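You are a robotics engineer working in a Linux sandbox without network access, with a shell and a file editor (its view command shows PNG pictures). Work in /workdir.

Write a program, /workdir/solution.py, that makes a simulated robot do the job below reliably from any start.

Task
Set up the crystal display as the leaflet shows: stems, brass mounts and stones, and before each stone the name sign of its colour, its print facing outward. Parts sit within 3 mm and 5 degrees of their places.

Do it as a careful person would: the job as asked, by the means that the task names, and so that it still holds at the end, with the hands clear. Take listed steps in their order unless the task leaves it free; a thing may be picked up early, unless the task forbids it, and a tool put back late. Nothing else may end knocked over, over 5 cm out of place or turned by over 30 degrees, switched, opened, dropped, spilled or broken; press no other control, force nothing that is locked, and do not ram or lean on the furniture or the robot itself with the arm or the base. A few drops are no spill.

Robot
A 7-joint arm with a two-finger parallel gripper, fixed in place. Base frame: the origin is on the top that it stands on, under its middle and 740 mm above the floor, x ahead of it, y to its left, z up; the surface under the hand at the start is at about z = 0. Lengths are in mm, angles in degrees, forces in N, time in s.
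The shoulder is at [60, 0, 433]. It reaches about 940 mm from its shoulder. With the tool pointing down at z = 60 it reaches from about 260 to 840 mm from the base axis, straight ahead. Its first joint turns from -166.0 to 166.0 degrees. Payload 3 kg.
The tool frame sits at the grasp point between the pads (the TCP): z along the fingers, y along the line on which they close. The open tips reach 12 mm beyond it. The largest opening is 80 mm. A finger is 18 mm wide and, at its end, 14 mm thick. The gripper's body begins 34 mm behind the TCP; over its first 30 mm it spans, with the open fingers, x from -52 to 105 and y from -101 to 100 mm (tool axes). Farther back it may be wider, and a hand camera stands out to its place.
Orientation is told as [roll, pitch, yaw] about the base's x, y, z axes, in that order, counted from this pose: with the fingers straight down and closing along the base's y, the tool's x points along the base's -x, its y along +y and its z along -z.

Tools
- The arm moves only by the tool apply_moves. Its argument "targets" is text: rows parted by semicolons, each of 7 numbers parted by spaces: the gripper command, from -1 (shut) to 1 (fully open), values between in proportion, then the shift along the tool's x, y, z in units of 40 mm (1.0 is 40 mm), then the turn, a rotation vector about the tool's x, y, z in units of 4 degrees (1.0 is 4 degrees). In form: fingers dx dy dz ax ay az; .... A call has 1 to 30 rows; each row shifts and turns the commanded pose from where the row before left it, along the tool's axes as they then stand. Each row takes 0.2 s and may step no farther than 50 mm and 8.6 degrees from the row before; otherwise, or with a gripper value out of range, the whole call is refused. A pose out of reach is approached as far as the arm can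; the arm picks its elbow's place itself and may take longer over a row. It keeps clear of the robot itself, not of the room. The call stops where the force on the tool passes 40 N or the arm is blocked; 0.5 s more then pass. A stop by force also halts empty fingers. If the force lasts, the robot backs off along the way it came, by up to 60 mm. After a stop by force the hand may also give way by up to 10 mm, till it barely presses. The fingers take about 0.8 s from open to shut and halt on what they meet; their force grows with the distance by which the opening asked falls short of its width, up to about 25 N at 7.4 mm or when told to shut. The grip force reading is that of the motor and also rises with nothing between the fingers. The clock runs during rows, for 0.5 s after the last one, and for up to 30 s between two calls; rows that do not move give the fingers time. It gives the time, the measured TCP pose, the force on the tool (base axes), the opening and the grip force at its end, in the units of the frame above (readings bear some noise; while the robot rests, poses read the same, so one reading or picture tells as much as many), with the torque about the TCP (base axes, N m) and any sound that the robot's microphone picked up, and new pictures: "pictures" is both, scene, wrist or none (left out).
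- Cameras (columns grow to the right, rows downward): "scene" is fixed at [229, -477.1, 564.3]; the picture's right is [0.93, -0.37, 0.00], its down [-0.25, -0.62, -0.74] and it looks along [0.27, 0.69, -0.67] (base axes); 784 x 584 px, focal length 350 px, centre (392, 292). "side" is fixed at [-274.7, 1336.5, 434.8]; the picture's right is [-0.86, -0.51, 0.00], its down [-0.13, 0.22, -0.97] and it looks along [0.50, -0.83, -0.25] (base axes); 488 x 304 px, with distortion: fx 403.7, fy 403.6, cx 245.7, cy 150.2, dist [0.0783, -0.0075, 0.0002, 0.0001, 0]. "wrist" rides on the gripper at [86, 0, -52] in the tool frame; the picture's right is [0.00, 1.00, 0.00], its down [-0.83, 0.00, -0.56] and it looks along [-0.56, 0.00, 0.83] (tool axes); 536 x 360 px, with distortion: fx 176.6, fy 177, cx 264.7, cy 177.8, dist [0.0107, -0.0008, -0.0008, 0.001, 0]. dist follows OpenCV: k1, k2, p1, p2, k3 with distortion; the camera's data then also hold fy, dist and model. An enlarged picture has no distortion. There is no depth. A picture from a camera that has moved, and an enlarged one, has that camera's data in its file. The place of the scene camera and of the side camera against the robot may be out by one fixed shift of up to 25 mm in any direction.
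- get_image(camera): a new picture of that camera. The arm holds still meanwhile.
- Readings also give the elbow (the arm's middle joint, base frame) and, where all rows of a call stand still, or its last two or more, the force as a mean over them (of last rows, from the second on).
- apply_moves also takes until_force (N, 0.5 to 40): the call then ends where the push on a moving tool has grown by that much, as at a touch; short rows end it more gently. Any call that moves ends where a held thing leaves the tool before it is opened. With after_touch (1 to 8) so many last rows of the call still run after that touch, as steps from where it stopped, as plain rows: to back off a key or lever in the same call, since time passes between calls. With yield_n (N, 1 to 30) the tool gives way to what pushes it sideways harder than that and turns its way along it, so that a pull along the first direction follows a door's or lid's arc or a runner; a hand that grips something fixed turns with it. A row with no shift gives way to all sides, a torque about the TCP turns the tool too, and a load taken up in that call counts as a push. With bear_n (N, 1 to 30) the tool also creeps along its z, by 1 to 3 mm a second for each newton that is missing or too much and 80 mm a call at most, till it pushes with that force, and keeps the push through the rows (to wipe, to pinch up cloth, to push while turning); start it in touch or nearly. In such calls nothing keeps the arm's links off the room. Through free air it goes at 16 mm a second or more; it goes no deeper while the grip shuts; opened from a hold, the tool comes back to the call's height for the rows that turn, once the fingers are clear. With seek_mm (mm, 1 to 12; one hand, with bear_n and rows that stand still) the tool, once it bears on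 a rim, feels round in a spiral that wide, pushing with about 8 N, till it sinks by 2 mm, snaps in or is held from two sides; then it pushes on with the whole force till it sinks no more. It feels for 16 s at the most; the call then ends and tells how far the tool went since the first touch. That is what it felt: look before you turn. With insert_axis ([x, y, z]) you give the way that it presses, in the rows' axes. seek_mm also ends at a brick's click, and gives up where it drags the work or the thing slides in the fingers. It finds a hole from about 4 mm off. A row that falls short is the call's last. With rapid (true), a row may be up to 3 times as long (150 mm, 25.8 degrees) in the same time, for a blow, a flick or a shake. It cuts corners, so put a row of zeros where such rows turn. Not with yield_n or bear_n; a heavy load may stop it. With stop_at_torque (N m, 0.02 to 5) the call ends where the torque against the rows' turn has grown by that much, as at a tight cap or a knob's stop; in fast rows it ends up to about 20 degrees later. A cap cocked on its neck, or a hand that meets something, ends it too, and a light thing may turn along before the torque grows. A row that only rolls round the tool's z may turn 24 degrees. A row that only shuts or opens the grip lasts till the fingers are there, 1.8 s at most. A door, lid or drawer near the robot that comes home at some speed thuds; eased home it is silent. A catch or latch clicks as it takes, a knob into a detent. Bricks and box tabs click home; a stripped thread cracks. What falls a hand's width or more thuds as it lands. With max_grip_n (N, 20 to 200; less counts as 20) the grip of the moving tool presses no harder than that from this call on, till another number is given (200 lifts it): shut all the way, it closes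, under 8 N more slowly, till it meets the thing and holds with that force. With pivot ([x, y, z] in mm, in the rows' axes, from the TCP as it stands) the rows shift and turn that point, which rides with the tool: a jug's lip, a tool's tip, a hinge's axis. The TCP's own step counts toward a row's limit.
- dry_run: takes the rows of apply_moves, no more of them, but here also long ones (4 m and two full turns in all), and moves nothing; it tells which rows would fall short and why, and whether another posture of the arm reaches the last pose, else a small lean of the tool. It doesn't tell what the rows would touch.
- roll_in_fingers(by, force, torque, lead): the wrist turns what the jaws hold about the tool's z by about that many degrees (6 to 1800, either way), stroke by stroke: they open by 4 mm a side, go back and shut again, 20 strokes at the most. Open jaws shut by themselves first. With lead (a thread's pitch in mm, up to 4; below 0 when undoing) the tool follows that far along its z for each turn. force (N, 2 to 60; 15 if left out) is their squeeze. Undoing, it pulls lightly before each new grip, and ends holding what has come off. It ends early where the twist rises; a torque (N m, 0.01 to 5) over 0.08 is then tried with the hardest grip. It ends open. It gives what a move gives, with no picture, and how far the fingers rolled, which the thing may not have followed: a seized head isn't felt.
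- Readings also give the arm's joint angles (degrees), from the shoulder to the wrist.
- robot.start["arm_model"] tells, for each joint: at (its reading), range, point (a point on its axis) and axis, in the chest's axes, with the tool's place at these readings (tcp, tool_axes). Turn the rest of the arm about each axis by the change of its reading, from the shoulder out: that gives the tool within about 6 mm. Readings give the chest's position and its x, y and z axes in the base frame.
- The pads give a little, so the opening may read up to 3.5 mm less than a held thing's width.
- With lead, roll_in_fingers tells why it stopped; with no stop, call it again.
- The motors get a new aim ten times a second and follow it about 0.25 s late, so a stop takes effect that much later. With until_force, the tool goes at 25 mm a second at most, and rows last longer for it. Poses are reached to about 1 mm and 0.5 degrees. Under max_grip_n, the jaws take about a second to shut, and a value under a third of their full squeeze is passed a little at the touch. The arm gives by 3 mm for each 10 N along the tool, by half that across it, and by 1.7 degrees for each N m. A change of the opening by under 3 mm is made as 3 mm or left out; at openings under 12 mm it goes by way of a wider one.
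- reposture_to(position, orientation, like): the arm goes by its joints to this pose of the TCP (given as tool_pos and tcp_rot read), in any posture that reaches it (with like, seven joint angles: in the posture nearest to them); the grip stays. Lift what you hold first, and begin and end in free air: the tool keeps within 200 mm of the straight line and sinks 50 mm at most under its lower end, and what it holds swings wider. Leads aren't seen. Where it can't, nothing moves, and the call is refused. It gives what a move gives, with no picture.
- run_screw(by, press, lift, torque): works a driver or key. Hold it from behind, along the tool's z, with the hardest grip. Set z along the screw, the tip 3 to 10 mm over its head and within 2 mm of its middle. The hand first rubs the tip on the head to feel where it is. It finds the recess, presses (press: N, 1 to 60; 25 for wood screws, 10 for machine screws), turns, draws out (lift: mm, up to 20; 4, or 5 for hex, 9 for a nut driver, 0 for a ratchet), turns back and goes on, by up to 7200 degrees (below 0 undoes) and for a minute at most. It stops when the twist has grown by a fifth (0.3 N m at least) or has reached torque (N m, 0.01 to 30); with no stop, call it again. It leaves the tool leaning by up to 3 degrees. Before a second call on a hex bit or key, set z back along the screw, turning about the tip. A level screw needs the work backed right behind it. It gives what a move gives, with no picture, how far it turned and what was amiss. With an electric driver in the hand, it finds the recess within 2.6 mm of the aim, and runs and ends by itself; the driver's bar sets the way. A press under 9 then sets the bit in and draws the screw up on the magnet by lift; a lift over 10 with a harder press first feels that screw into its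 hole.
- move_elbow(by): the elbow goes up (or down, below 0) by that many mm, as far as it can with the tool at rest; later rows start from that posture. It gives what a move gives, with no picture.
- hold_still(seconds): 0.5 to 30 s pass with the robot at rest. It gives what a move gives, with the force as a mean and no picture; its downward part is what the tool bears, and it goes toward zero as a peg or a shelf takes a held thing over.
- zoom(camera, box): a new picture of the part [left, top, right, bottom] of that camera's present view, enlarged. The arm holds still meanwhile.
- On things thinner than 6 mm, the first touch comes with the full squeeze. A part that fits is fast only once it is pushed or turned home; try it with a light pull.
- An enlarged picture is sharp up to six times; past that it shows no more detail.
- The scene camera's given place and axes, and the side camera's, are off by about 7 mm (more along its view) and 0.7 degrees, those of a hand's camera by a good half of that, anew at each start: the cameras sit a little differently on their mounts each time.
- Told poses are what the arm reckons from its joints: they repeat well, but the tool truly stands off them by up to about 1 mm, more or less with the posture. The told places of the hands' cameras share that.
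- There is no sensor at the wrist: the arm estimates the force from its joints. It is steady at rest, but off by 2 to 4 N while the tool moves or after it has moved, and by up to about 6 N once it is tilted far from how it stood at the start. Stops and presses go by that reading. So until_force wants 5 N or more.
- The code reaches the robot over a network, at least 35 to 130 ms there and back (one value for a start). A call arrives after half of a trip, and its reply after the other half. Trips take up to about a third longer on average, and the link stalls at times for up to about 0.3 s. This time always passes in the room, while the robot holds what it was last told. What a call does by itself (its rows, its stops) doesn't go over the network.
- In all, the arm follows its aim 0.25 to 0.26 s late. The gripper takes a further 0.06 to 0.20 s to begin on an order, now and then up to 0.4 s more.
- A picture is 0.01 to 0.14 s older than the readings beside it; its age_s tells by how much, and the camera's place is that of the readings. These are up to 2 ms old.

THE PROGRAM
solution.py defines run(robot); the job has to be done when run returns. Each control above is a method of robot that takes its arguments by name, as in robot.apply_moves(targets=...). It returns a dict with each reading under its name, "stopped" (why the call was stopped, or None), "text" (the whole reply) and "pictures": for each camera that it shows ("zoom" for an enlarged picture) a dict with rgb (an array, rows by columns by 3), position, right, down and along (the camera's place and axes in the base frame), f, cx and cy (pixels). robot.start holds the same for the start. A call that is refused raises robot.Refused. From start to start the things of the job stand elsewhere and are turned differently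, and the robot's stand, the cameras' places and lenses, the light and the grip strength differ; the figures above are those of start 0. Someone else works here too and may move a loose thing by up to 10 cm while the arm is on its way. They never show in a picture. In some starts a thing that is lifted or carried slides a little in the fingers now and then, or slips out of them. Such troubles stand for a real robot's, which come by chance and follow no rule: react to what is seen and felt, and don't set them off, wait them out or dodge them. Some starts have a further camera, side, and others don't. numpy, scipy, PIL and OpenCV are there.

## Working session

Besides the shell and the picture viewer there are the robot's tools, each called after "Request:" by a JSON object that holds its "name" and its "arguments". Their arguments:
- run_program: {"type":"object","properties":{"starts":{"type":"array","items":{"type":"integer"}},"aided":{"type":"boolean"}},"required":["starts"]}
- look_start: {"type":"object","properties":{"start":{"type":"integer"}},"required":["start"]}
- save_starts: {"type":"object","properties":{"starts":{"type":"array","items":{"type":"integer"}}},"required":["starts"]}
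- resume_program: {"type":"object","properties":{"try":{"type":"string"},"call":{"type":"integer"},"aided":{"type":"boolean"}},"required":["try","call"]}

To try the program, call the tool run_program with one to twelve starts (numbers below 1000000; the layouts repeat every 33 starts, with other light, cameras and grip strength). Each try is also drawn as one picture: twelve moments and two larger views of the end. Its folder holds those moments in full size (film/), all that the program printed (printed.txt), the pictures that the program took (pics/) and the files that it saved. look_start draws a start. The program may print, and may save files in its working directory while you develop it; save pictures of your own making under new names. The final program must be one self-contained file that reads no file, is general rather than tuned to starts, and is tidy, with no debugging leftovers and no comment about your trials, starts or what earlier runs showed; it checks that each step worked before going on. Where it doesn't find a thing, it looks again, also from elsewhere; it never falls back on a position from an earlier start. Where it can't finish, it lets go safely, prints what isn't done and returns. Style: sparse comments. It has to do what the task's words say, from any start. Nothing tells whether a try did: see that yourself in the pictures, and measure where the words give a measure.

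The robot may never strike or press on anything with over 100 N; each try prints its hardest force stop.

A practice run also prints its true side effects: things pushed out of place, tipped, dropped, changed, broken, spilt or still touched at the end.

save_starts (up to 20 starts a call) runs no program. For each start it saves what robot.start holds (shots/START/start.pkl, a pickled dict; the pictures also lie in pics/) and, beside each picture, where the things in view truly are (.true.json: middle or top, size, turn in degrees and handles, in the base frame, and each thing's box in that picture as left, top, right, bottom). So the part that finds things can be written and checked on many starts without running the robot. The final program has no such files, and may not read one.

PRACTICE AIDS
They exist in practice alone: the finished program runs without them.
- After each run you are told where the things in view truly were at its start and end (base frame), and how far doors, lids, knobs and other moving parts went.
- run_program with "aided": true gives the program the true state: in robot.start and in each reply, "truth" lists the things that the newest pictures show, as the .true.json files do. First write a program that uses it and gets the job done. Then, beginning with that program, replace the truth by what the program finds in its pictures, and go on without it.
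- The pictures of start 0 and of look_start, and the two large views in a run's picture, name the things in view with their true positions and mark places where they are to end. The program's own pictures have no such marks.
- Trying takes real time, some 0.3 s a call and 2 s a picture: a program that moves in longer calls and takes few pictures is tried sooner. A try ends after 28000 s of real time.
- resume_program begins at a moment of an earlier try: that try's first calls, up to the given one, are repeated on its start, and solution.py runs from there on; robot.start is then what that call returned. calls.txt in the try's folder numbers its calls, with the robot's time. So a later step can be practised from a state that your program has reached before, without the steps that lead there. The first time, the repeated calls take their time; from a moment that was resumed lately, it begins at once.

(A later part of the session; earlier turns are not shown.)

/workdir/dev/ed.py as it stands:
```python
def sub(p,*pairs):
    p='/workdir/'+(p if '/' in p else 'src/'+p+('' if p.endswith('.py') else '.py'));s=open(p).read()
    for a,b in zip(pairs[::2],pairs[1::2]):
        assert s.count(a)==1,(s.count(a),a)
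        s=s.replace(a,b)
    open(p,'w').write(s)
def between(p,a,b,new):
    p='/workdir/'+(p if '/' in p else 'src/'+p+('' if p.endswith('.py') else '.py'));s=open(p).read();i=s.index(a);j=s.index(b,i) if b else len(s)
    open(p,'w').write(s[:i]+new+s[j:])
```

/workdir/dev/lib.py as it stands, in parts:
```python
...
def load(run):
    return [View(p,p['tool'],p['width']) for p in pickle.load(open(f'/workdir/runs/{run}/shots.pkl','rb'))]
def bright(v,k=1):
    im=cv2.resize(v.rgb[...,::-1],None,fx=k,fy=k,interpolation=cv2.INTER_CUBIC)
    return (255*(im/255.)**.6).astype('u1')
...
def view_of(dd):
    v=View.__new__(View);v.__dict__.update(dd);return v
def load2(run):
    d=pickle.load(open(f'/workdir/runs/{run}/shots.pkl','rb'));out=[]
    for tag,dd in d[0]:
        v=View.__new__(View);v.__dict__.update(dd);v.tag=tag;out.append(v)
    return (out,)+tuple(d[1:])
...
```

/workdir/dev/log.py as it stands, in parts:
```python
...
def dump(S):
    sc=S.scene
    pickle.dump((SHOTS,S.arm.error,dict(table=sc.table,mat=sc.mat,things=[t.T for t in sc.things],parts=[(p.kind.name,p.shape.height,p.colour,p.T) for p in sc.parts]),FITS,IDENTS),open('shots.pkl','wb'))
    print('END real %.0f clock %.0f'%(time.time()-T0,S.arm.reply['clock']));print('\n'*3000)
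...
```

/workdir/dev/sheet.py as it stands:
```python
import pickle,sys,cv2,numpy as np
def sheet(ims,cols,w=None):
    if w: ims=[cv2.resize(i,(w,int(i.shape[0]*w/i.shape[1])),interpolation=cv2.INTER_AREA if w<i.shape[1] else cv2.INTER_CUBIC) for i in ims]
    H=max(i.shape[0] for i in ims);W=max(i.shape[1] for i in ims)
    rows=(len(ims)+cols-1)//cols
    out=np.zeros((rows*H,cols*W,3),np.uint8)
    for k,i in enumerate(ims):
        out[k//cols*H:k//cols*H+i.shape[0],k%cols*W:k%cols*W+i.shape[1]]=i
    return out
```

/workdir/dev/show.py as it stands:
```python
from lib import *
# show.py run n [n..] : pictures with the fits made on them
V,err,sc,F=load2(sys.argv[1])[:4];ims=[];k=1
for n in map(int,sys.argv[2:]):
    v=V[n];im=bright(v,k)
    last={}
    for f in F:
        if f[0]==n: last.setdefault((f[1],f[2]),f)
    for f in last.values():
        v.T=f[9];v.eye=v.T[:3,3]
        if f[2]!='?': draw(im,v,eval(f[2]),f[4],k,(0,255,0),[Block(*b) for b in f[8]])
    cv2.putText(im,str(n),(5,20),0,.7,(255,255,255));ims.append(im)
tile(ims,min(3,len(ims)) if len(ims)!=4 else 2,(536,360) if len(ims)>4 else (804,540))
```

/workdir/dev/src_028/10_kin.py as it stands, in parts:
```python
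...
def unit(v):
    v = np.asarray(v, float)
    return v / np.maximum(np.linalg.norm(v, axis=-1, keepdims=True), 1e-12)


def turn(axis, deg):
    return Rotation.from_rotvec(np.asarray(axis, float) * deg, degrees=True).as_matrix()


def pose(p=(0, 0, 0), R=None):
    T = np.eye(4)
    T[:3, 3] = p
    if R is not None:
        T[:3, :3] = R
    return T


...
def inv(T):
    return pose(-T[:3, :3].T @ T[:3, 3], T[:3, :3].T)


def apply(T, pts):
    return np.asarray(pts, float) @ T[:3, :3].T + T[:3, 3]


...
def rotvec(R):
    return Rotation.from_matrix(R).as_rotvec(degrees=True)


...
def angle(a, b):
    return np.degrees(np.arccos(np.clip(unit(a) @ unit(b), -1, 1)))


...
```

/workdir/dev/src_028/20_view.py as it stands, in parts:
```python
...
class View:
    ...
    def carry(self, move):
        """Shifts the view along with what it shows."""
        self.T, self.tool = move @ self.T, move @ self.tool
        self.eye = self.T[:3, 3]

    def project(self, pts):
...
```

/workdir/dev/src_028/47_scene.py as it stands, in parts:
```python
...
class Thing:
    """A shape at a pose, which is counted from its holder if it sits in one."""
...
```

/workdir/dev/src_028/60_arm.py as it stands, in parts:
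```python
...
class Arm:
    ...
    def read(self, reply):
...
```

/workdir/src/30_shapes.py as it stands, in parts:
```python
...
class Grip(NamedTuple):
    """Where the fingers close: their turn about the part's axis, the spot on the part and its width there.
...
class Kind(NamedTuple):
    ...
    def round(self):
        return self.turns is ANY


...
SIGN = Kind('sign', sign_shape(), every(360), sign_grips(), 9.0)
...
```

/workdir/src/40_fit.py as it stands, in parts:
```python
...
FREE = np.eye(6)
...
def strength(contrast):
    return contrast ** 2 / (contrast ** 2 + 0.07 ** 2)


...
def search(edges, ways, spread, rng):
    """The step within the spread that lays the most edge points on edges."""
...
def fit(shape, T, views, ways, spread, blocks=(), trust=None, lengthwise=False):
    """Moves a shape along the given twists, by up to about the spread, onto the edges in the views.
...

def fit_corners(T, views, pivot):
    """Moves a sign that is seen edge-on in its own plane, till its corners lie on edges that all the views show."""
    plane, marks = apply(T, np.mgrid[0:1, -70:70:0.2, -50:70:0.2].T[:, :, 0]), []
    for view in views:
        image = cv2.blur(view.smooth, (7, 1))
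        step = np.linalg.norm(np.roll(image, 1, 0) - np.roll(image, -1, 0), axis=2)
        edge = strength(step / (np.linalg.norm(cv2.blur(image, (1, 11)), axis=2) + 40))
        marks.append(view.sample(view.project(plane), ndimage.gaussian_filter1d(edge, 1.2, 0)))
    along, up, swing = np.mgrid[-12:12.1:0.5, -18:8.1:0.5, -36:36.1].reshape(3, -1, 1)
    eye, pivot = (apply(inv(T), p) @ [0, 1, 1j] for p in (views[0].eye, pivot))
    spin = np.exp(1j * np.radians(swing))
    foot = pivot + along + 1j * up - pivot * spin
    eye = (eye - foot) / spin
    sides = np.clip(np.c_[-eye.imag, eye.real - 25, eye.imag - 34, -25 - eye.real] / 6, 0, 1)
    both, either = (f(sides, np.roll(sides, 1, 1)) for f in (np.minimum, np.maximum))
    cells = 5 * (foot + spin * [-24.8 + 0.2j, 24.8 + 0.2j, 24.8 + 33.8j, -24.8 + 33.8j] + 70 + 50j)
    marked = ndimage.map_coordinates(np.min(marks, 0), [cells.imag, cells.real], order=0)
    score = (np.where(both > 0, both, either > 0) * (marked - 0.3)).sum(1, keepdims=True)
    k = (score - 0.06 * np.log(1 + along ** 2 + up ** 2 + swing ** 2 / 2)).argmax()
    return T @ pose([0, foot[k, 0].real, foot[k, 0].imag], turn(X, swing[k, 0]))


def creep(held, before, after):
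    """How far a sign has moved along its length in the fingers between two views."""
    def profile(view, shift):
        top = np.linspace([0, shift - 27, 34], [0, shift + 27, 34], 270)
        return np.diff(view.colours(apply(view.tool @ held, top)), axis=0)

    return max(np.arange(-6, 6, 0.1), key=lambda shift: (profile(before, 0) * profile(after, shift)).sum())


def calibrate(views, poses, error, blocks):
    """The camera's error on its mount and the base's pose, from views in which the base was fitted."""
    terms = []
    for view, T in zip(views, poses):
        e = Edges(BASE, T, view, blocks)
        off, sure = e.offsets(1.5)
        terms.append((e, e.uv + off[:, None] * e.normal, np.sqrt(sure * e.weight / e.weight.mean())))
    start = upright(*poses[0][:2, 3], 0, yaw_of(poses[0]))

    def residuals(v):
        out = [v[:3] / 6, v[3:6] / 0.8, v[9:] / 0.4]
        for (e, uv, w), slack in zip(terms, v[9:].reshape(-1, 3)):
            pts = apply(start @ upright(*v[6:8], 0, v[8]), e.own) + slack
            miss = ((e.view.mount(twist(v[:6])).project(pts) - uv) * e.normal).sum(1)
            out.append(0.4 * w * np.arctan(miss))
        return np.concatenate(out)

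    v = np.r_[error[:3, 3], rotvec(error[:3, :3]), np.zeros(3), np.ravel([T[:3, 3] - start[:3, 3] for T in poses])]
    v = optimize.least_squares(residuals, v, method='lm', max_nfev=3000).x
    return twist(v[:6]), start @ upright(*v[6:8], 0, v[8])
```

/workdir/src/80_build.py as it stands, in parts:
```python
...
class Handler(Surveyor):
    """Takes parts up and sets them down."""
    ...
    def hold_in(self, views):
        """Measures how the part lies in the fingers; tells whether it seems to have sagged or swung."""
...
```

Request:
{"name": "run_program", "arguments": {"starts": [72,103], "aided": true}}

```text
start 72: the program ran to its end; ended at 1043 s after 1030 calls; force stops 0; side effects: none; picture: runs/030_start72/film.png
truly, at the start (base frame, mm): short brass stem middle [251.0, 335.0, 42.0], turned -44.0 degrees; brass mount middle [464.0, 116.0, 13.0], turned -59.0 degrees; purple amethyst stone middle [529.0, 39.0, 33.0], turned -148.0 degrees; purple name sign middle [573.0, -54.0, 28.0], turned -45.0 degrees; medium brass stem middle [179.0, 405.0, 57.0], turned -44.0 degrees; brass mount middle [217.0, -18.0, 13.0], turned 155.0 degrees; pink rose quartz stone middle [755.0, 70.0, 22.0], turned -102.0 degrees; pink name sign middle [630.0, 3.0, 28.0], turned -45.0 degrees; long brass stem middle [143.0, 439.0, 72.0], turned -44.0 degrees; brass mount middle [59.0, 457.0, 13.0], turned 27.0 degrees; green malachite stone middle [621.0, -216.0, 29.0], turned 35.0 degrees; green name sign middle [517.0, -111.0, 28.0], turned -45.0 degrees; medium brass stem middle [286.0, 300.0, 57.0], turned -44.0 degrees; brass mount middle [175.0, 165.0, 13.0], turned -10.0 degrees; blue lapis stone middle [537.0, -317.0, 35.0],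 turned 84.0 degrees; blue name sign middle [601.0, -26.0, 28.0], turned -45.0 degrees
truly, at the end (base frame, mm): short brass stem middle [251.0, 335.0, 42.0], turned -44.0 degrees; brass mount middle [464.0, 116.0, 13.0], turned -59.0 degrees; purple amethyst stone middle [529.0, 39.0, 33.0], turned -148.0 degrees; purple name sign middle [249.0, 99.0, 40.0], turned -45.0 degrees; medium brass stem middle [179.0, 405.0, 57.0], turned -44.0 degrees; brass mount middle [217.0, -18.0, 13.0], turned 155.0 degrees; pink rose quartz stone middle [755.0, 70.0, 22.0], turned -102.0 degrees; pink name sign middle [293.0, 55.0, 40.0], turned -45.0 degrees; long brass stem middle [143.0, 439.0, 72.0], turned -44.0 degrees; brass mount middle [59.0, 457.0, 13.0], turned 27.0 degrees; green malachite stone middle [621.0, -216.0, 29.0], turned 35.0 degrees; green name sign middle [337.0, 11.0, 40.0], turned -45.0 degrees; medium brass stem middle [286.0, 300.0, 57.0], turned -44.0 degrees; brass mount middle [175.0, 165.0, 13.0], turned -10.0 degrees; blue lapis stone middle [537.0, -317.0, 35.0], turned 84.0 degrees; blue name sign middle [380.0, -32.0, 40.0], turned -45.0 degrees

start 103: the program ran to its end; ended at 499 s after 397 calls; force stops 0; side effects: none; picture: runs/030_start103/film.png
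truly, at the start (base frame, mm): short brass stem middle [410.0, 425.0, 42.0], turned -92.0 degrees; brass mount middle [144.0, 402.0, 13.0], turned -124.0 degrees; purple amethyst stone middle [305.0, -210.0, 33.0], turned 103.0 degrees; purple name sign middle [260.0, -53.0, 28.0], turned -93.0 degrees; medium brass stem middle [413.0, 525.0, 57.0], turned -92.0 degrees; brass mount middle [516.0, 401.0, 13.0], turned 77.0 degrees; pink rose quartz stone middle [409.0, 20.0, 22.0], turned 174.0 degrees; pink name sign middle [339.0, -57.0, 28.0], turned -93.0 degrees; long brass stem middle [415.0, 574.0, 72.0], turned -92.0 degrees; brass mount middle [208.0, 557.0, 13.0], turned 10.0 degrees; green malachite stone middle [144.0, -266.0, 29.0], turned -73.0 degrees; green name sign middle [180.0, -49.0, 28.0], turned -93.0 degrees; medium brass stem middle [409.0, 375.0, 57.0], turned -92.0 degrees; brass mount middle [399.0, 239.0, 13.0], turned -30.0 degrees; blue lapis stone middle [320.0, -137.0, 35.0], turned -114.0 degrees; blue name sign middle [299.0, -55.0, 28.0], turned -93.0 degrees
truly, at the end (base frame, mm): short brass stem middle [410.0, 425.0, 42.0], turned -92.0 degrees; brass mount middle [144.0, 402.0, 13.0], turned -124.0 degrees; purple amethyst stone middle [305.0, -210.0, 33.0], turned 103.0 degrees; purple name sign middle [246.0, 294.0, 40.0], turned -90.0 degrees; medium brass stem middle [413.0, 525.0, 57.0], turned -92.0 degrees; brass mount middle [516.0, 401.0, 13.0], turned 77.0 degrees; pink rose quartz stone middle [409.0, 20.0, 22.0], turned 174.0 degrees; pink name sign middle [246.0, 232.0, 40.0], turned -89.0 degrees; long brass stem middle [415.0, 574.0, 72.0], turned -92.0 degrees; brass mount middle [208.0, 557.0, 13.0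], turned 10.0 degrees; green malachite stone middle [144.0, -266.0, 29.0], turned -73.0 degrees; green name sign middle [246.0, 170.0, 40.0], turned -90.0 degrees; medium brass stem middle [409.0, 375.0, 57.0], turned -92.0 degrees; brass mount middle [399.0, 239.0, 13.0], turned -30.0 degrees; blue lapis stone middle [320.0, -137.0, 35.0], turned -114.0 degrees; blue name sign middle [246.0, 108.0, 40.0], turned -90.0 degrees
```

```bash
cd /workdir && cat runs/030_start72/printed.txt runs/030_start103/printed.txt | grep -E '^(EXP|FEEL|SLID|Trouble|Trace)' | sed -E 's/  +/ /g; s/EXP //; s/(deep|creep|total|torque|lean) //g; s/\.([0-9][0-9])[0-9]+/.\1/g' | cut -c1-70 | head -110
```

```text
toolx.L 0.98 tilt 9.99 toolz.L 0.17
at -1.5 0.3 0.2 -1.0 -1.0 0.16 err [ 0.2 -0.7 0.4] 0/0
at -2.0 -0.1 0.8 1.0 -0.0 -0.03 err [-0.3 -0.6 -0.1] 0/0
at 1.8 -0.5 0.3 -0.2 -0.2 0.06 err [-0.4 -0.2 -0.1] 0/0
at 1.9 0.4 0.4 -1.8 -2.0 -0.03 err [ 0.8 -1.6 0.2] 1/1
at -0.2 1.2 0.2 1.6 -0.4 -0.16 err [-0.6 -0.8 0.4] 0/1
at -0.9 -1.8 -0.2 -0.3 -0.7 0.05 err [ 0.5 -0.5 -0.5] 0/1
at 1.1 -0.1 0.5 -0.1 -0.8 -0.02 err [-0.1 -1.2 0.6] 0/1
at -1.0 0.1 4.2 0.1 -0.7 -0.08 err [ 0.3 -0.3 0.3] 0/1
at 0.0 0.3 1.4 0.4 -0.3 -0.06 err [-0.5 -0.6 0.1] 0/1
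at 0.2 -0.9 0.4 -0.2 -0.5 0.14 err [ 0.3 -0.1 0.1] 0/1
at 0.3 -0.3 1.4 -0.1 -0.6 0.09 err [ 0.6 -0.4 -0.1] 0/1
at -0.4 -0.2 3.9 -0.2 -0.8 0.12 err [ 0.3 -0.6 -0.2] 0/1
FEEL green sign True [ 0.75 0.06 -8.96] toolx [-0.7 0.7] pecks 5
SLID [51, 52] purple sign [-33.9 -0.5 28. ] err [ 8.9 -9. -13.3] 16/0
toolx.L 0.69 tilt 46.29 toolz.L 0.72
at 2.3 0.1 2.8 0.5 0.5 -0.03 err [ 5.8 -6.3 -16.9] 0/17
at 1.7 -0.1 3.9 0.2 0.7 0.05 err [ 5.7 -6.2 -16.7] 0/16
at -1.7 0.0 2.7 1.3 2.0 -0.18 err [ 5.1 -5.9 -17.9] 0/16
at -1.8 -0.1 3.3 0.3 2.3 -0.08 err [ 4.8 -6. -17.9] 0/17
at 0.1 1.3 3.1 0.6 2.9 0.18 err [ 5.1 -5.7 -17.5] 0/16
at -0.1 -1.8 3.4 0.6 3.5 0.06 err [ 5.3 -5.4 -17.7] 0/16
at 1.8 -0.4 2.9 1.1 4.6 0.32 err [ 4.6 -5.7 -17.9] 0/17
at -1.6 0.2 2.6 0.7 5.3 0.11 err [ 5.1 -5.9 -18.7] 0/16
at 0.2 1.0 3.2 -0.9 4.4 -0.14 err [ 6.2 -6.7 -18.8] 0/16
at 0.3 -0.7 3.5 0.7 5.1 -0.18 err [ 5.7 -7.1 -19.2] 0/16
at -0.2 0.0 3.4 0.6 5.7 0.28 err [ 6. -6.9 -19.6] 0/16
at -0.8 -0.1 3.7 -2.9 2.8 0.35 err [ 8.4 -9. -19.2] 0/16
FEEL purple sign False [ -0.04 0.68 -14.96] toolx [-0.5 0.5] pecks 1
SLID [69, 70] purple sign [-18.7 -0.7 32.6] err [ 3.1 -3.8 -12.2] 6/17
FEEL purple sign False [ 0.08 0.11 -14.43] toolx [-0.5 0.5] pecks 1
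Trouble: the purple sign does not go in
SLID [74, 75] purple sign [-13.6 -0.5 32.9] err [ 3.2 -3.8 -8.7] 1/11
toolx.L 0.76 tilt 39.88 toolz.L 0.64
at -1.9 0.2 3.4 0.7 0.7 0.20 err [ 3.5 -3.9 -9. ] 0/10
at -2.2 0.0 3.3 0.3 1.0 -0.04 err [ 3.3 -4.5 -9.3] 0/10
at 1.3 -0.3 3.9 1.1 2.1 0.09 err [ 3.4 -4.4 -9.3] 0/10
at 1.8 -0.0 3.5 0.9 3.0 0.13 err [ 3.4 -4.1 -9.2] 0/10
at -0.1 0.9 3.9 0.4 3.4 -0.08 err [ 2.8 -3.7 -9.6] 0/10
at 0.1 -1.8 3.9 -0.4 3.0 0.07 err [ 3.4 -3.8 -8.9] 0/10
at 0.9 0.0 4.3 0.0 3.0 -0.01 err [ 2.5 -3.4 -8.8] 0/10
at -0.9 0.0 3.4 0.3 3.3 0.29 err [ 2.7 -3.5 -8.6] 0/10
at 0.3 0.7 3.8 0.2 3.5 -0.10 err [ 2.7 -3.8 -8.7] 0/10
at -0.0 -1.0 4.3 -0.4 3.1 0.01 err [ 2.7 -4.1 -8.9] 1/10
at 0.5 -0.0 3.0 0.4 3.5 0.16 err [ 2.4 -4. -8.2] 0/9
at -0.7 -0.3 2.6 0.1 3.6 -0.01 err [ 2.6 -3.8 -7.8] 0/10
FEEL purple sign True [ -0.56 -0.09 -12.24] toolx [-0.5 0.5] pecks 1
Trouble: the purple sign sits askew
SLID [99, 100] purple sign [15.9 -0.6 30.7] err [-0.7 -0.7 0.6] 0/0
toolx.L 0.98 tilt 9.49 toolz.L 0.16
at 2.0 0.1 -0.4 -0.3 -0.3 0.01 err [-0.9 -0.3 0.5] 0/0
at 2.6 0.5 0.0 -0.1 -0.4 -0.08 err [-0.7 -0.4 0.2] 0/0
at -1.4 -0.3 0.5 0.2 -0.2 -0.03 err [-0.5 -0.4 1.1] 0/1
at -1.7 0.0 -0.5 -0.2 -0.4 0.10 err [-0.4 -0.1 0.8] 0/0
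at 0.1 1.6 -0.3 0.3 -0.1 0.01 err [-0.7 -0. 1.2] 0/0
at 0.0 -1.7 -0.5 0.0 -0.1 -0.04 err [-0.9 -0.4 1. ] 0/1
at 1.3 0.2 0.3 0.0 -0.1 0.00 err [-1.3 -0.6 1. ] 0/0
at -1.3 -0.1 -0.6 -0.1 -0.2 0.01 err [-0.7 -0.5 0.5] 0/1
at 0.1 0.8 0.9 0.4 0.2 -0.01 err [-0.4 -0.6 0.6] 0/0
at 0.8 -0.5 3.0 -0.2 -0.0 0.06 err [-1.2 -0.4 0.9] 0/0
at 0.4 -0.2 3.4 0.0 -0.0 0.14 err [-1.1 0.2 1.4] 0/0
at -0.8 -0.2 0.1 0.3 0.3 -0.13 err [-0.7 -0.8 1.2] 0/0
FEEL purple sign True [-0.46 0.51 -8.12] toolx [-0.7 0.7] pecks 2
toolx.L -0.99 tilt 0.41 toolz.L -0.00
at -1.4 -0.1 0.7 -0.5 -0.5 -0.16 0/?
at -1.8 -0.2 0.5 0.0 -0.5 0.11 0/?
at 1.9 0.1 -0.4 0.2 -0.3 0.06 0/?
at 1.9 0.2 -0.1 -0.4 -0.7 0.19 0/?
at -0.0 1.5 0.8 -0.2 -0.9 0.10 0/?
at 0.3 -0.7 0.5 0.0 -0.9 -0.01 0/?
at 1.1 -0.1 -0.1 0.3 -0.6 0.07 0/?
at -1.0 0.0 3.5 0.3 -0.3 -0.14 0/?
at 0.2 0.9 0.6 -0.5 -0.8 0.01 0/?
at 0.0 -0.8 3.3 0.1 -0.7 -0.16 0/?
at 0.6 -0.2 0.1 -0.1 -0.8 -0.16 0/?
at -0.6 -0.2 3.4 0.0 -0.8 -0.13 0/?
FEEL yellow sign True [ 1.31 -0.34 -8.87] toolx [ 0.7 -0.7] pecks 6
toolx.L 0.93 tilt 19.98 toolz.L 0.34
at 1.9 -0.2 0.4 0.2 0.2 -0.08 err [-0.8 -0.7 -0.1] 0/1
at 2.1 -0.2 0.4 -0.4 -0.2 -0.28 err [ 0.5 -1. 0. ] 0/1
at -2.1 0.2 3.5 1.0 0.8 0.01 err [-0. -0.6 0.1] 0/1
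at -2.0 -0.1 3.3 0.9 1.7 -0.18 err [-0.1 -0.7 0.4] 0/1
at 0.4 1.8 -0.5 0.6 2.3 -0.04 err [-0.5 -1.2 0.6] 0/1
at -0.2 -1.5 0.0 1.1 3.4 -0.02 err [-0.8 -0.4 0.2] 0/0
at 0.9 0.0 0.0 0.1 3.5 -0.06 err [ 0.3 -0.3 0.7] 1/1
at -1.3 0.0 3.6 0.4 3.9 0.00 err [-0.5 -0.6 0.5] 0/1
at 0.2 0.6 0.2 0.3 4.2 0.01 err [-0.4 -0.9 0. ] 0/1
at 0.3 -1.3 0.1 1.3 5.5 0.09 err [ 0.3 -0.4 0.7] 0/1
at 0.1 -0.3 0.0 -0.4 5.1 0.01 err [ 0.2 -1.3 0.8] 0/1
at -0.9 -0.0 0.3 0.8 5.9 -0.09 err [ 0.5 -1.7 0.6] 0/2
FEEL pink sign False [-0.67 1.11 1.87] toolx [-0.7 0.7] pecks 6
SLID [161, 162] pink sign [ 0.9 -0.5 29.7] err [-0.4 -0.6 0.1] 3/3
FEEL pink sign True [ 0.4 -0.12 -8.82] toolx [-0.7 0.7] pecks 1
toolx.L -0.98 tilt 9.87 toolz.L 0.17
at -1.8 0.1 -0.6 -0.3 -0.3 -0.14 err [ 0.9 -0.9 0.6] 0/0
at -2.7 0.4 -0.2 -1.1 -1.4 0.08 err [ 1. -1.2 0.9] 0/0
at 1.7 0.0 -1.1 0.9 -0.5 -0.02 err [ 0.6 -0.6 0.8] 0/1
at 1.8 0.2 -0.9 -0.8 -1.3 -0.08 err [ 1.7 -1.3 1.8] 0/0
at -0.1 1.4 -1.0 0.2 -1.1 -0.13 err [ 0.9 -1. 1.5] 0/0
at -0.3 -1.5 -0.7 0.4 -0.7 -0.28 err [ 1.6 -1.5 0.8] 0/0
at 1.1 0.2 -0.9 -0.9 -1.6 -0.01 err [ 2. -1.9 1. ] 0/0
at -1.8 0.4 -0.7 -1.2 -2.8 -0.05 err [ 3. -2.7 1.5] 0/1
at 0.0 0.9 -0.6 0.6 -2.2 -0.06 err [ 2.2 -2.1 0.8] 0/1
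at -0.1 -0.5 -0.6 -0.1 -2.3 0.11 err [ 1.9 -2.7 1.7] 0/1
at 0.4 -0.2 -0.5 -0.6 -2.9 -0.11 err [ 3.1 -2.3 1.2] 0/1
at -0.8 -0.1 -0.3 0.3 -2.6 -0.13 err [ 2.2 -2.8 1.1] 0/1
FEEL blue sign False [ 0.27 -1.54 1.9 ] toolx [ 0.7 -0.7] pecks 6
SLID [188, 189] blue sign [ 2.6 -0.1 29.1] err [-0.3 0.4 0.6] 2/2
FEEL blue sign True [-0.49 -0.32 -9.17] toolx [ 0.7 -0.7] pecks 1
FEEL purple sign True [ 0.68 0.05 -9.05] toolx [-1. -0.] pecks 1
```

```bash
cd /workdir && python dev/show.py 030_start72 51 52 53 69 70 75; grep -E '^TAKE purple' runs/030_start72/printed.txt
```

```text
TAKE purple sign [573. -54.  10.] cost 4.4 (270, 28, 4, 0, 0, (0, 0), 0.0, 0.0) tilt 30/30 lean 0 t=249
TAKE purple sign [246.  99.  26.] cost 9.1 (270, 28, 4, 2, 17, (0, 0), 0.0, 0.0) tilt 22/10 lean 12 t=488
```

View /tmp/a.png

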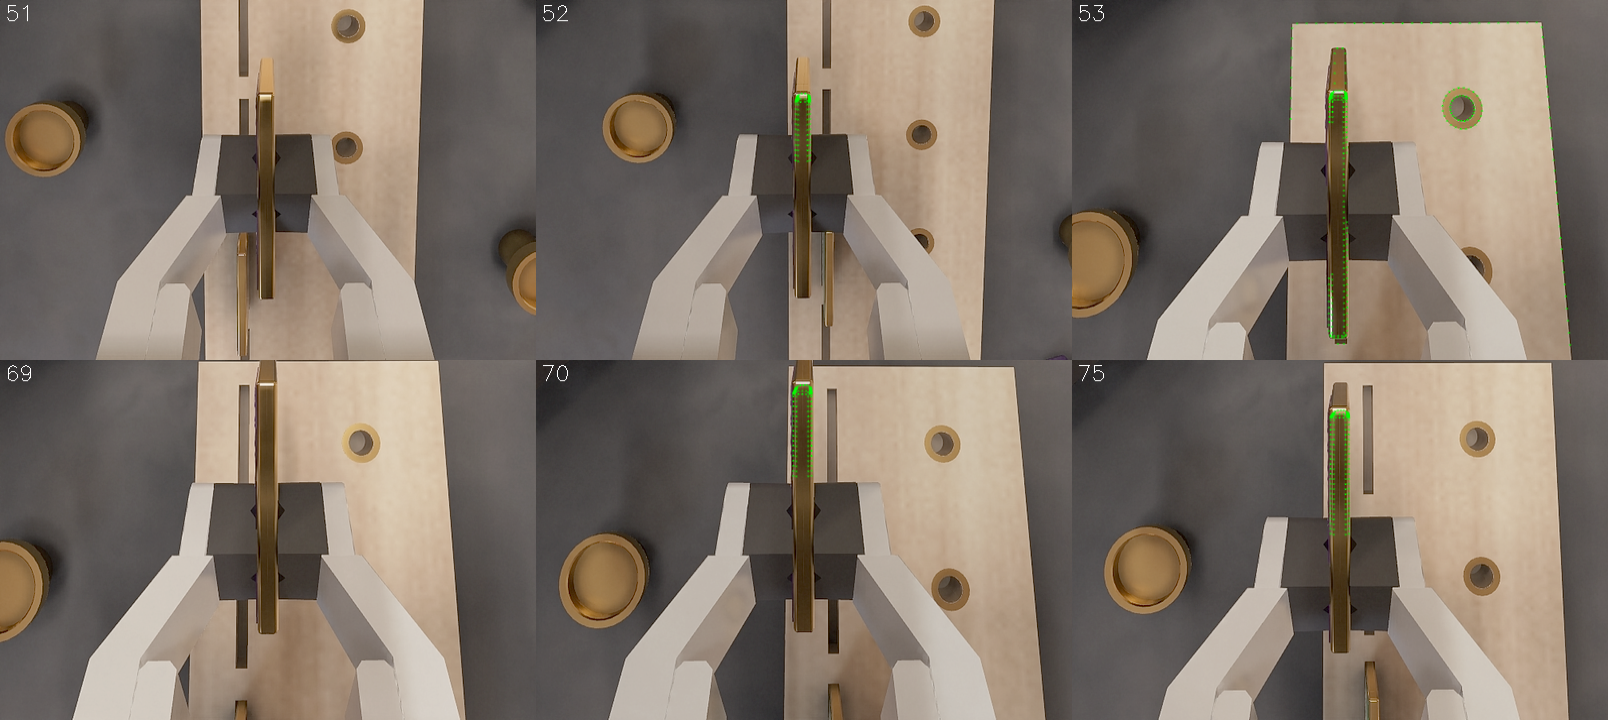

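```bash
cd /workdir && cat > dev/t57.py <<'E'
from lib import *
import re,os
P='/workdir/dev/asides.pkl';ev=pickle.load(open(P,'rb')) if os.path.exists(P) else {}
for run in sys.argv[1:]:
  for d in sorted(glob.glob('/workdir/runs/%s_*'%run)):
    V,err,sc,F=load2(d.split('/')[-1])[:4]
    for l in open(d+'/printed.txt'):
        if l.startswith('TAKE'): face=' sign' in l and re.search(r'\((.*)\) tilt (\S+)',l)[1].split(',')[2]==' 4'
        m=re.match(r'(SLID|HOLD) \[(\d+), (\d+)\] (\w+) sign',l)
        if m and face and m[4]!='yellow':
            vs=[V[int(m[2])],V[int(m[3])]];v0=V[int(m[2])-1]
            cs=[(apply(inv(v.tool),t['centre']),t['tilt']) for v in vs+[v0] for t in v.truth if m[4]+' name' in t['name']]
            c=np.mean([a for a,_ in cs],0);c[1]=0;tool=vs[1].tool
            T=next(f[3] for f in F if f[0]==vs[1].n and 'hold' in f[1]);x=tool[:3,1]*np.sign(T[:3,0]@tool[:3,1]);y=unit(np.cross(Z,x))
            R=np.stack([x,y,np.cross(x,y)],1)
            for v in vs+[v0]: v.carry(tool@inv(v.tool))
            opts=[pose(apply(tool,c),R@turn(X,s*cs[0][1]))@pose(-SIGN.shape.middle) for s in (1,-1)]
            best=max(opts,key=lambda T:fit(SIGN.shape,T,vs,FREE[:4],(1,1,1,1),(),(.4,.5,.5,.5),True).score)
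            ev[d[-11:]+' #'+m[2]]=dict(views=[{k:x for k,x in v.__dict__.items() if k!='smooth'} for v in vs+[v0]],true=inv(tool)@best,tilt=(round(angle(tool[:3,2],-Z)),cs[0][1]))
pickle.dump(ev,open(P,'wb'));print(len(ev))
E
python dev/t57.py 028 029 030; cat > dev/t58.py <<'E'
from lib import *
import types,os
src=open('/workdir/src/40_fit.py').read();src=src[src.index('def fit_corners'):];src=src[:src.index('\n\n\n')]
for a,b in zip(sys.argv[2::2],sys.argv[3::2]): assert a in src,a;src=src.replace(a,b)
exec(src)
ev=pickle.load(open('/workdir/dev/asides.pkl','rb'));rng=np.random.default_rng(1)
R=[];M=[]
for name,e in ev.items():
    tool=e['views'][0]['tool'];true=e['true'];vs=[view_of(dict(v)) for v in e['views'][:int(os.environ.get('N',2))]];bad=[]
    down=unit(np.cross(np.cross(tool[:3,1],-Z),tool[:3,1]));pads=inv(tool)@pose(tool[:3,3],np.stack([np.cross(tool[:3,1],down),tool[:3,1],down],1))
    for kind in range(4):
        dx,sag,sw=[rng.normal(0,.4,3),(rng.choice([-1,1])*rng.uniform(2,6),rng.uniform(-2,1),rng.uniform(-3,3)),(rng.uniform(-1,1),rng.uniform(2,12),rng.uniform(-4,4)),(rng.uniform(-4,4),rng.uniform(-2,8),rng.uniform(-22,22))][kind]
        H=Handler.__new__(Handler);H.arm=types.SimpleNamespace(T=tool.copy());H.part=Thing(SIGN.shape,np.eye(4),SIGN,'pink');H.grip=Grip(90,28,4)
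        H.taken=inv(pads@pose(sag*Z+dx*X,turn(Y,sw))@inv(pads))@true
        s=H.hold_in(vs);d=inv(true)@H.held;m=np.r_[apply(d,SIGN.shape.middle)-SIGN.shape.middle,rotvec(d[:3,:3])[0]]
        ok=abs(m[1])<2.2 and abs(m[3])<4 and abs(m[2])<3
        R.append((kind,ok));M+=[m]*bool(ok and kind)
        if not ok: bad.append((kind,m[1:].round().tolist()))
    if bad and sys.argv[1]=='v': print(name,e['tilt'],bad)
R=np.array(R);print(sys.argv[3::2],np.array([R[R[:,0]==k,1].mean() for k in range(4)]),np.mean(M,0),np.std(M,0))
E
export OMP_NUM_THREADS=1; python dev/t58.py v
```

```text
28
028_start70 #71 (8, 17) [(0, [10.0, -11.0, 14.0]), (1, [10.0, -11.0, 14.0]), (2, [10.0, -12.0, 13.0]), (3, [10.0, -11.0, 14.0])]
028_start70 #76 (8, 20) [(1, [13.0, -11.0, -19.0]), (2, [7.0, 12.0, -10.0])]
028_start70 #92 (8, 0) [(0, [2.0, 3.0, -3.0]), (1, [2.0, 3.0, -2.0]), (2, [2.0, 3.0, -3.0]), (3, [2.0, 3.0, -3.0])]
028_start84 #33 (19, 1) [(1, [7.0, 8.0, 8.0]), (2, [9.0, 11.0, 10.0]), (3, [7.0, 8.0, 8.0])]
029_start72 #66 (9, 1) [(1, [-3.0, 3.0, 3.0]), (2, [-3.0, 3.0, 3.0]), (3, [-3.0, 3.0, 3.0])]
029_start72 #79 (9, 6) [(1, [-3.0, 4.0, 3.0]), (3, [-3.0, 4.0, 3.0])]
30_start103 #48 (20, 0) [(3, [12.0, 0.0, 25.0])]
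030_start72 #51 (30, 0) [(0, [-12.0, -13.0, -17.0])]
030_start72 #69 (47, 17) [(2, [-7.0, -9.0, -11.0]), (3, [-7.0, -9.0, -10.0])]
030_start72 #74 (40, 11) [(1, [-6.0, -8.0, -11.0]), (2, [5.0, 7.0, 10.0])]
030_start72 #171 (10, 0) [(2, [-11.0, 11.0, 12.0]), (3, [-12.0, 12.0, 13.0])]
[] [0.89 0.75 0.71 0.71] [-0.2   0.07  0.35  0.05] [0.42 0.44 0.49 0.64]
```

```bash
cd /workdir && export OMP_NUM_THREADS=1; cat > /tmp/v.py <<'E'
import sys;sys.path.insert(0,'/workdir/dev')
from lib import *
ev=pickle.load(open('/workdir/dev/asides.pkl','rb'));S=[]
for name,e in ev.items():
    if not any(k in name for k in ('70 #71','70 #76','70 #92','84 #33','72 #66','72 #79','103 #48','72 #51','72 #74','72 #171')): continue
    for d in e['views'][:2]:
        v=view_of(d);uv=v.project(apply(v.tool@e['true'],np.array([[0,-25,0],[0,-25,34],[0,25,34],[0,25,0.]])));x=int(uv[:,0].mean())
        im=bright(v,2)[:,2*x-26:2*x+26].copy()
        for u in uv: cv2.line(im,(0,int(2*u[1]+1)),(6,int(2*u[1]+1)),(0,0,255))
        S.append(im)
    cv2.putText(S[-1],name[-3:],(0,12),0,.45,(0,255,0));S.append(im[:,:8]*0)
cv2.imwrite('/tmp/a.png',np.hstack(S))
E
python /tmp/v.py; (python dev/t58.py q 'strength(step' 'strength(2 * step'; python dev/t58.py q 'strength(step' 'strength(3 * step' ) & (python dev/t58.py q '/ 6, 0, 1)' '/ 14, 0, 1)**3';python dev/t58.py q '/ 6, 0, 1)' '/ 14, 0, 1)**3'  'strength(step' 'strength(2 * step'); wait
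```

```text
['/ 14, 0, 1)**3'] [0.89 0.75 0.71 0.71] [-0.2   0.07  0.35  0.05] [0.42 0.44 0.49 0.64]
['strength(2 * step'] [0.89 0.75 0.71 0.71] [-0.2   0.07  0.35  0.05] [0.42 0.44 0.49 0.64]
['/ 14, 0, 1)**3', 'strength(2 * step'] [0.89 0.75 0.71 0.71] [-0.2   0.07  0.35  0.05] [0.42 0.44 0.49 0.64]
['strength(3 * step'] [0.89 0.75 0.71 0.71] [-0.2   0.07  0.35  0.05] [0.42 0.44 0.49 0.64]
```

View /tmp/a.png

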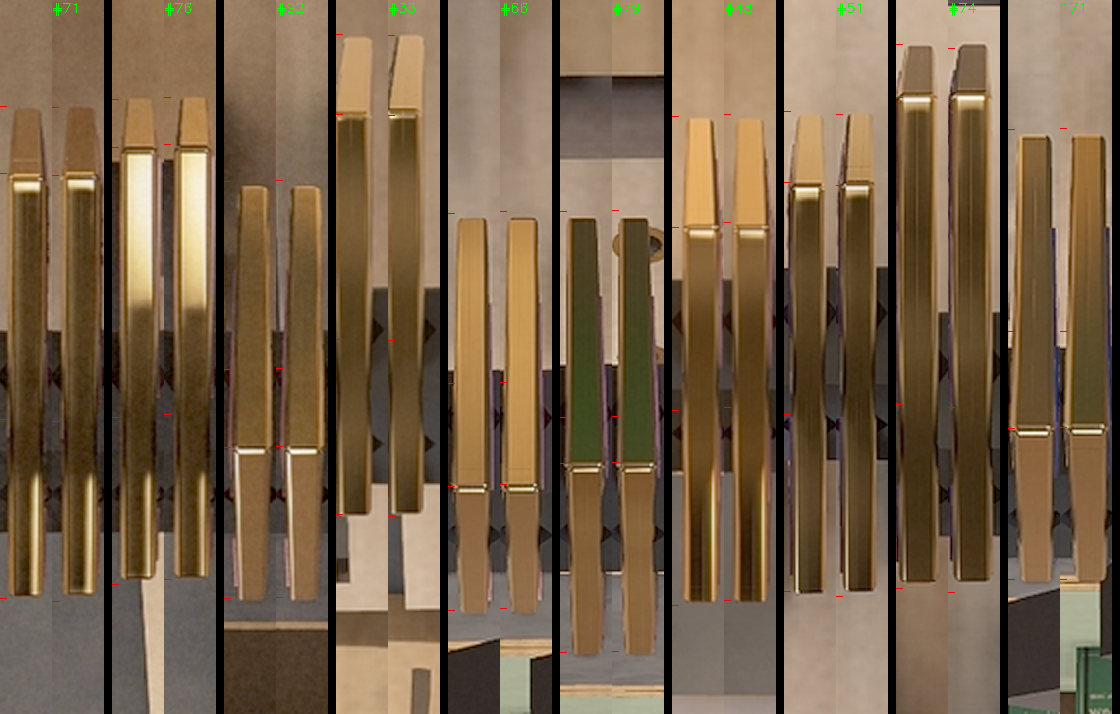

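```bash
cd /workdir && export OMP_NUM_THREADS=1; sed -i 's/^exec(src)/import lib;exec(src,lib.__dict__)/' dev/t58.py; (python dev/t58.py q 'strength(step' 'strength(2 * step'; python dev/t58.py q 'strength(step' 'strength(3 * step' ; python dev/t58.py q '/ 6, 0, 1)' '/ 14, 0, 1)**3'  'strength(step' 'strength(2 * step' '0.06 *' '0.03 *') & (python dev/t58.py q '/ 6, 0, 1)' '/ 14, 0, 1)**3';python dev/t58.py v '/ 6, 0, 1)' '/ 14, 0, 1)**3'  'strength(step' 'strength(2 * step'; python dev/t58.py q '/ 6, 0, 1)' '/ 14, 0, 1)**3'  'strength(step' 'strength(3 * step' '0.06 *' '0.03 *' '- 0.3' '- 0.15'); wait
```

```text
['strength(2 * step'] [0.96 0.82 0.71 0.75] [-0.21  0.1   0.38  0.09] [0.44 0.43 0.48 0.63]
['/ 14, 0, 1)**3'] [0.96 0.82 0.75 0.82] [-0.21  0.09  0.31 -0.  ] [0.41 0.43 0.5  0.74]
['strength(3 * step'] [0.96 0.89 0.71 0.75] [-0.2   0.1   0.39  0.06] [0.44 0.43 0.49 0.65]
028_start70 #76 (8, 20) [(2, [7.0, 12.0, -10.0]), (3, [2.0, 4.0, -26.0])]
028_start70 #92 (8, 0) [(2, [2.0, 3.0, -3.0]), (3, [2.0, 3.0, -3.0])]
028_start84 #33 (19, 1) [(2, [4.0, 15.0, -3.0])]
029_start72 #66 (9, 1) [(1, [-3.0, 3.0, 3.0]), (2, [-3.0, 3.0, 3.0]), (3, [-3.0, 3.0, 3.0])]
029_start72 #79 (9, 6) [(1, [-3.0, 4.0, 3.0]), (3, [-3.0, 4.0, 3.0])]
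030_start72 #69 (47, 17) [(2, [5.0, 7.0, 9.0])]
030_start72 #74 (40, 11) [(2, [5.0, 7.0, 10.0])]
030_start72 #171 (10, 0) [(2, [-11.0, 11.0, 12.0]), (3, [-11.0, 11.0, 12.0])]
['/ 14, 0, 1)**3', 'strength(2 * step'] [1.   0.93 0.75 0.82] [-0.23  0.11  0.33  0.02] [0.43 0.44 0.54 0.74]
['/ 14, 0, 1)**3', 'strength(2 * step', '0.03 *'] [1.   0.89 0.79 0.82] [-0.24  0.11  0.33  0.03] [0.44 0.44 0.54 0.74]
['/ 14, 0, 1)**3', 'strength(3 * step', '0.03 *', '- 0.15'] [1.   0.89 0.75 0.82] [-0.23  0.12  0.33  0.04] [0.44 0.45 0.56 0.73]
```

```bash
cd /workdir && export OMP_NUM_THREADS=1; cat > /tmp/e.py <<'E'
import sys;sys.path.insert(0,'/workdir/dev')
from ed import *
sub('40_fit','''        step = np.linalg.norm(np.roll(image, 1, 0) - np.roll(image, -1, 0), axis=2)
        edge = strength(step / (''','''        step = np.roll(image, 1, 0) - np.roll(image, -1, 0)
        short = np.linalg.norm([step, 1.5 * (step - cv2.blur(step, (41, 1)))], axis=3).min(0)
        edge = strength(2 * short / (''','/ 6, 0, 1)','/ 14, 0, 1) ** 3','0.06 *','0.045 *')
s=open('/workdir/src/40_fit.py').read();a=s.index('def creep');b=s.index('def calibrate');open('/workdir/src/40_fit.py','w').write(s[:a]+s[b:])
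E
python /tmp/e.py; (python dev/t58.py v; N=3 python dev/t58.py q)& (python dev/t58.py q '(41, 1)' '(31, 1)';python dev/t58.py q '2 * short' '1.4 * short' ); wait
```

```text
028_start70 #76 (8, 20) [(1, [13.0, -11.0, -19.0]), (3, [2.0, 4.0, -26.0])]
030_start72 #69 (47, 17) [(2, [5.0, 7.0, 9.0])]
030_start72 #171 (10, 0) [(2, [-11.0, 11.0, 12.0]), (3, [-11.0, 11.0, 12.0])]
[] [1.   0.96 0.93 0.93] [-0.19  0.15  0.29 -0.02] [0.45 0.34 0.43 0.66]
['(31, 1)'] [1.   0.96 0.96 0.96] [-0.19  0.16  0.31 -0.02] [0.45 0.34 0.43 0.7 ]
['1.4 * short'] [1.   0.96 0.96 0.96] [-0.17  0.16  0.31 -0.01] [0.44 0.35 0.43 0.66]
[] [1.   0.96 0.96 0.96] [-0.18  0.06  0.33 -0.03] [0.44 0.38 0.46 0.58]
```

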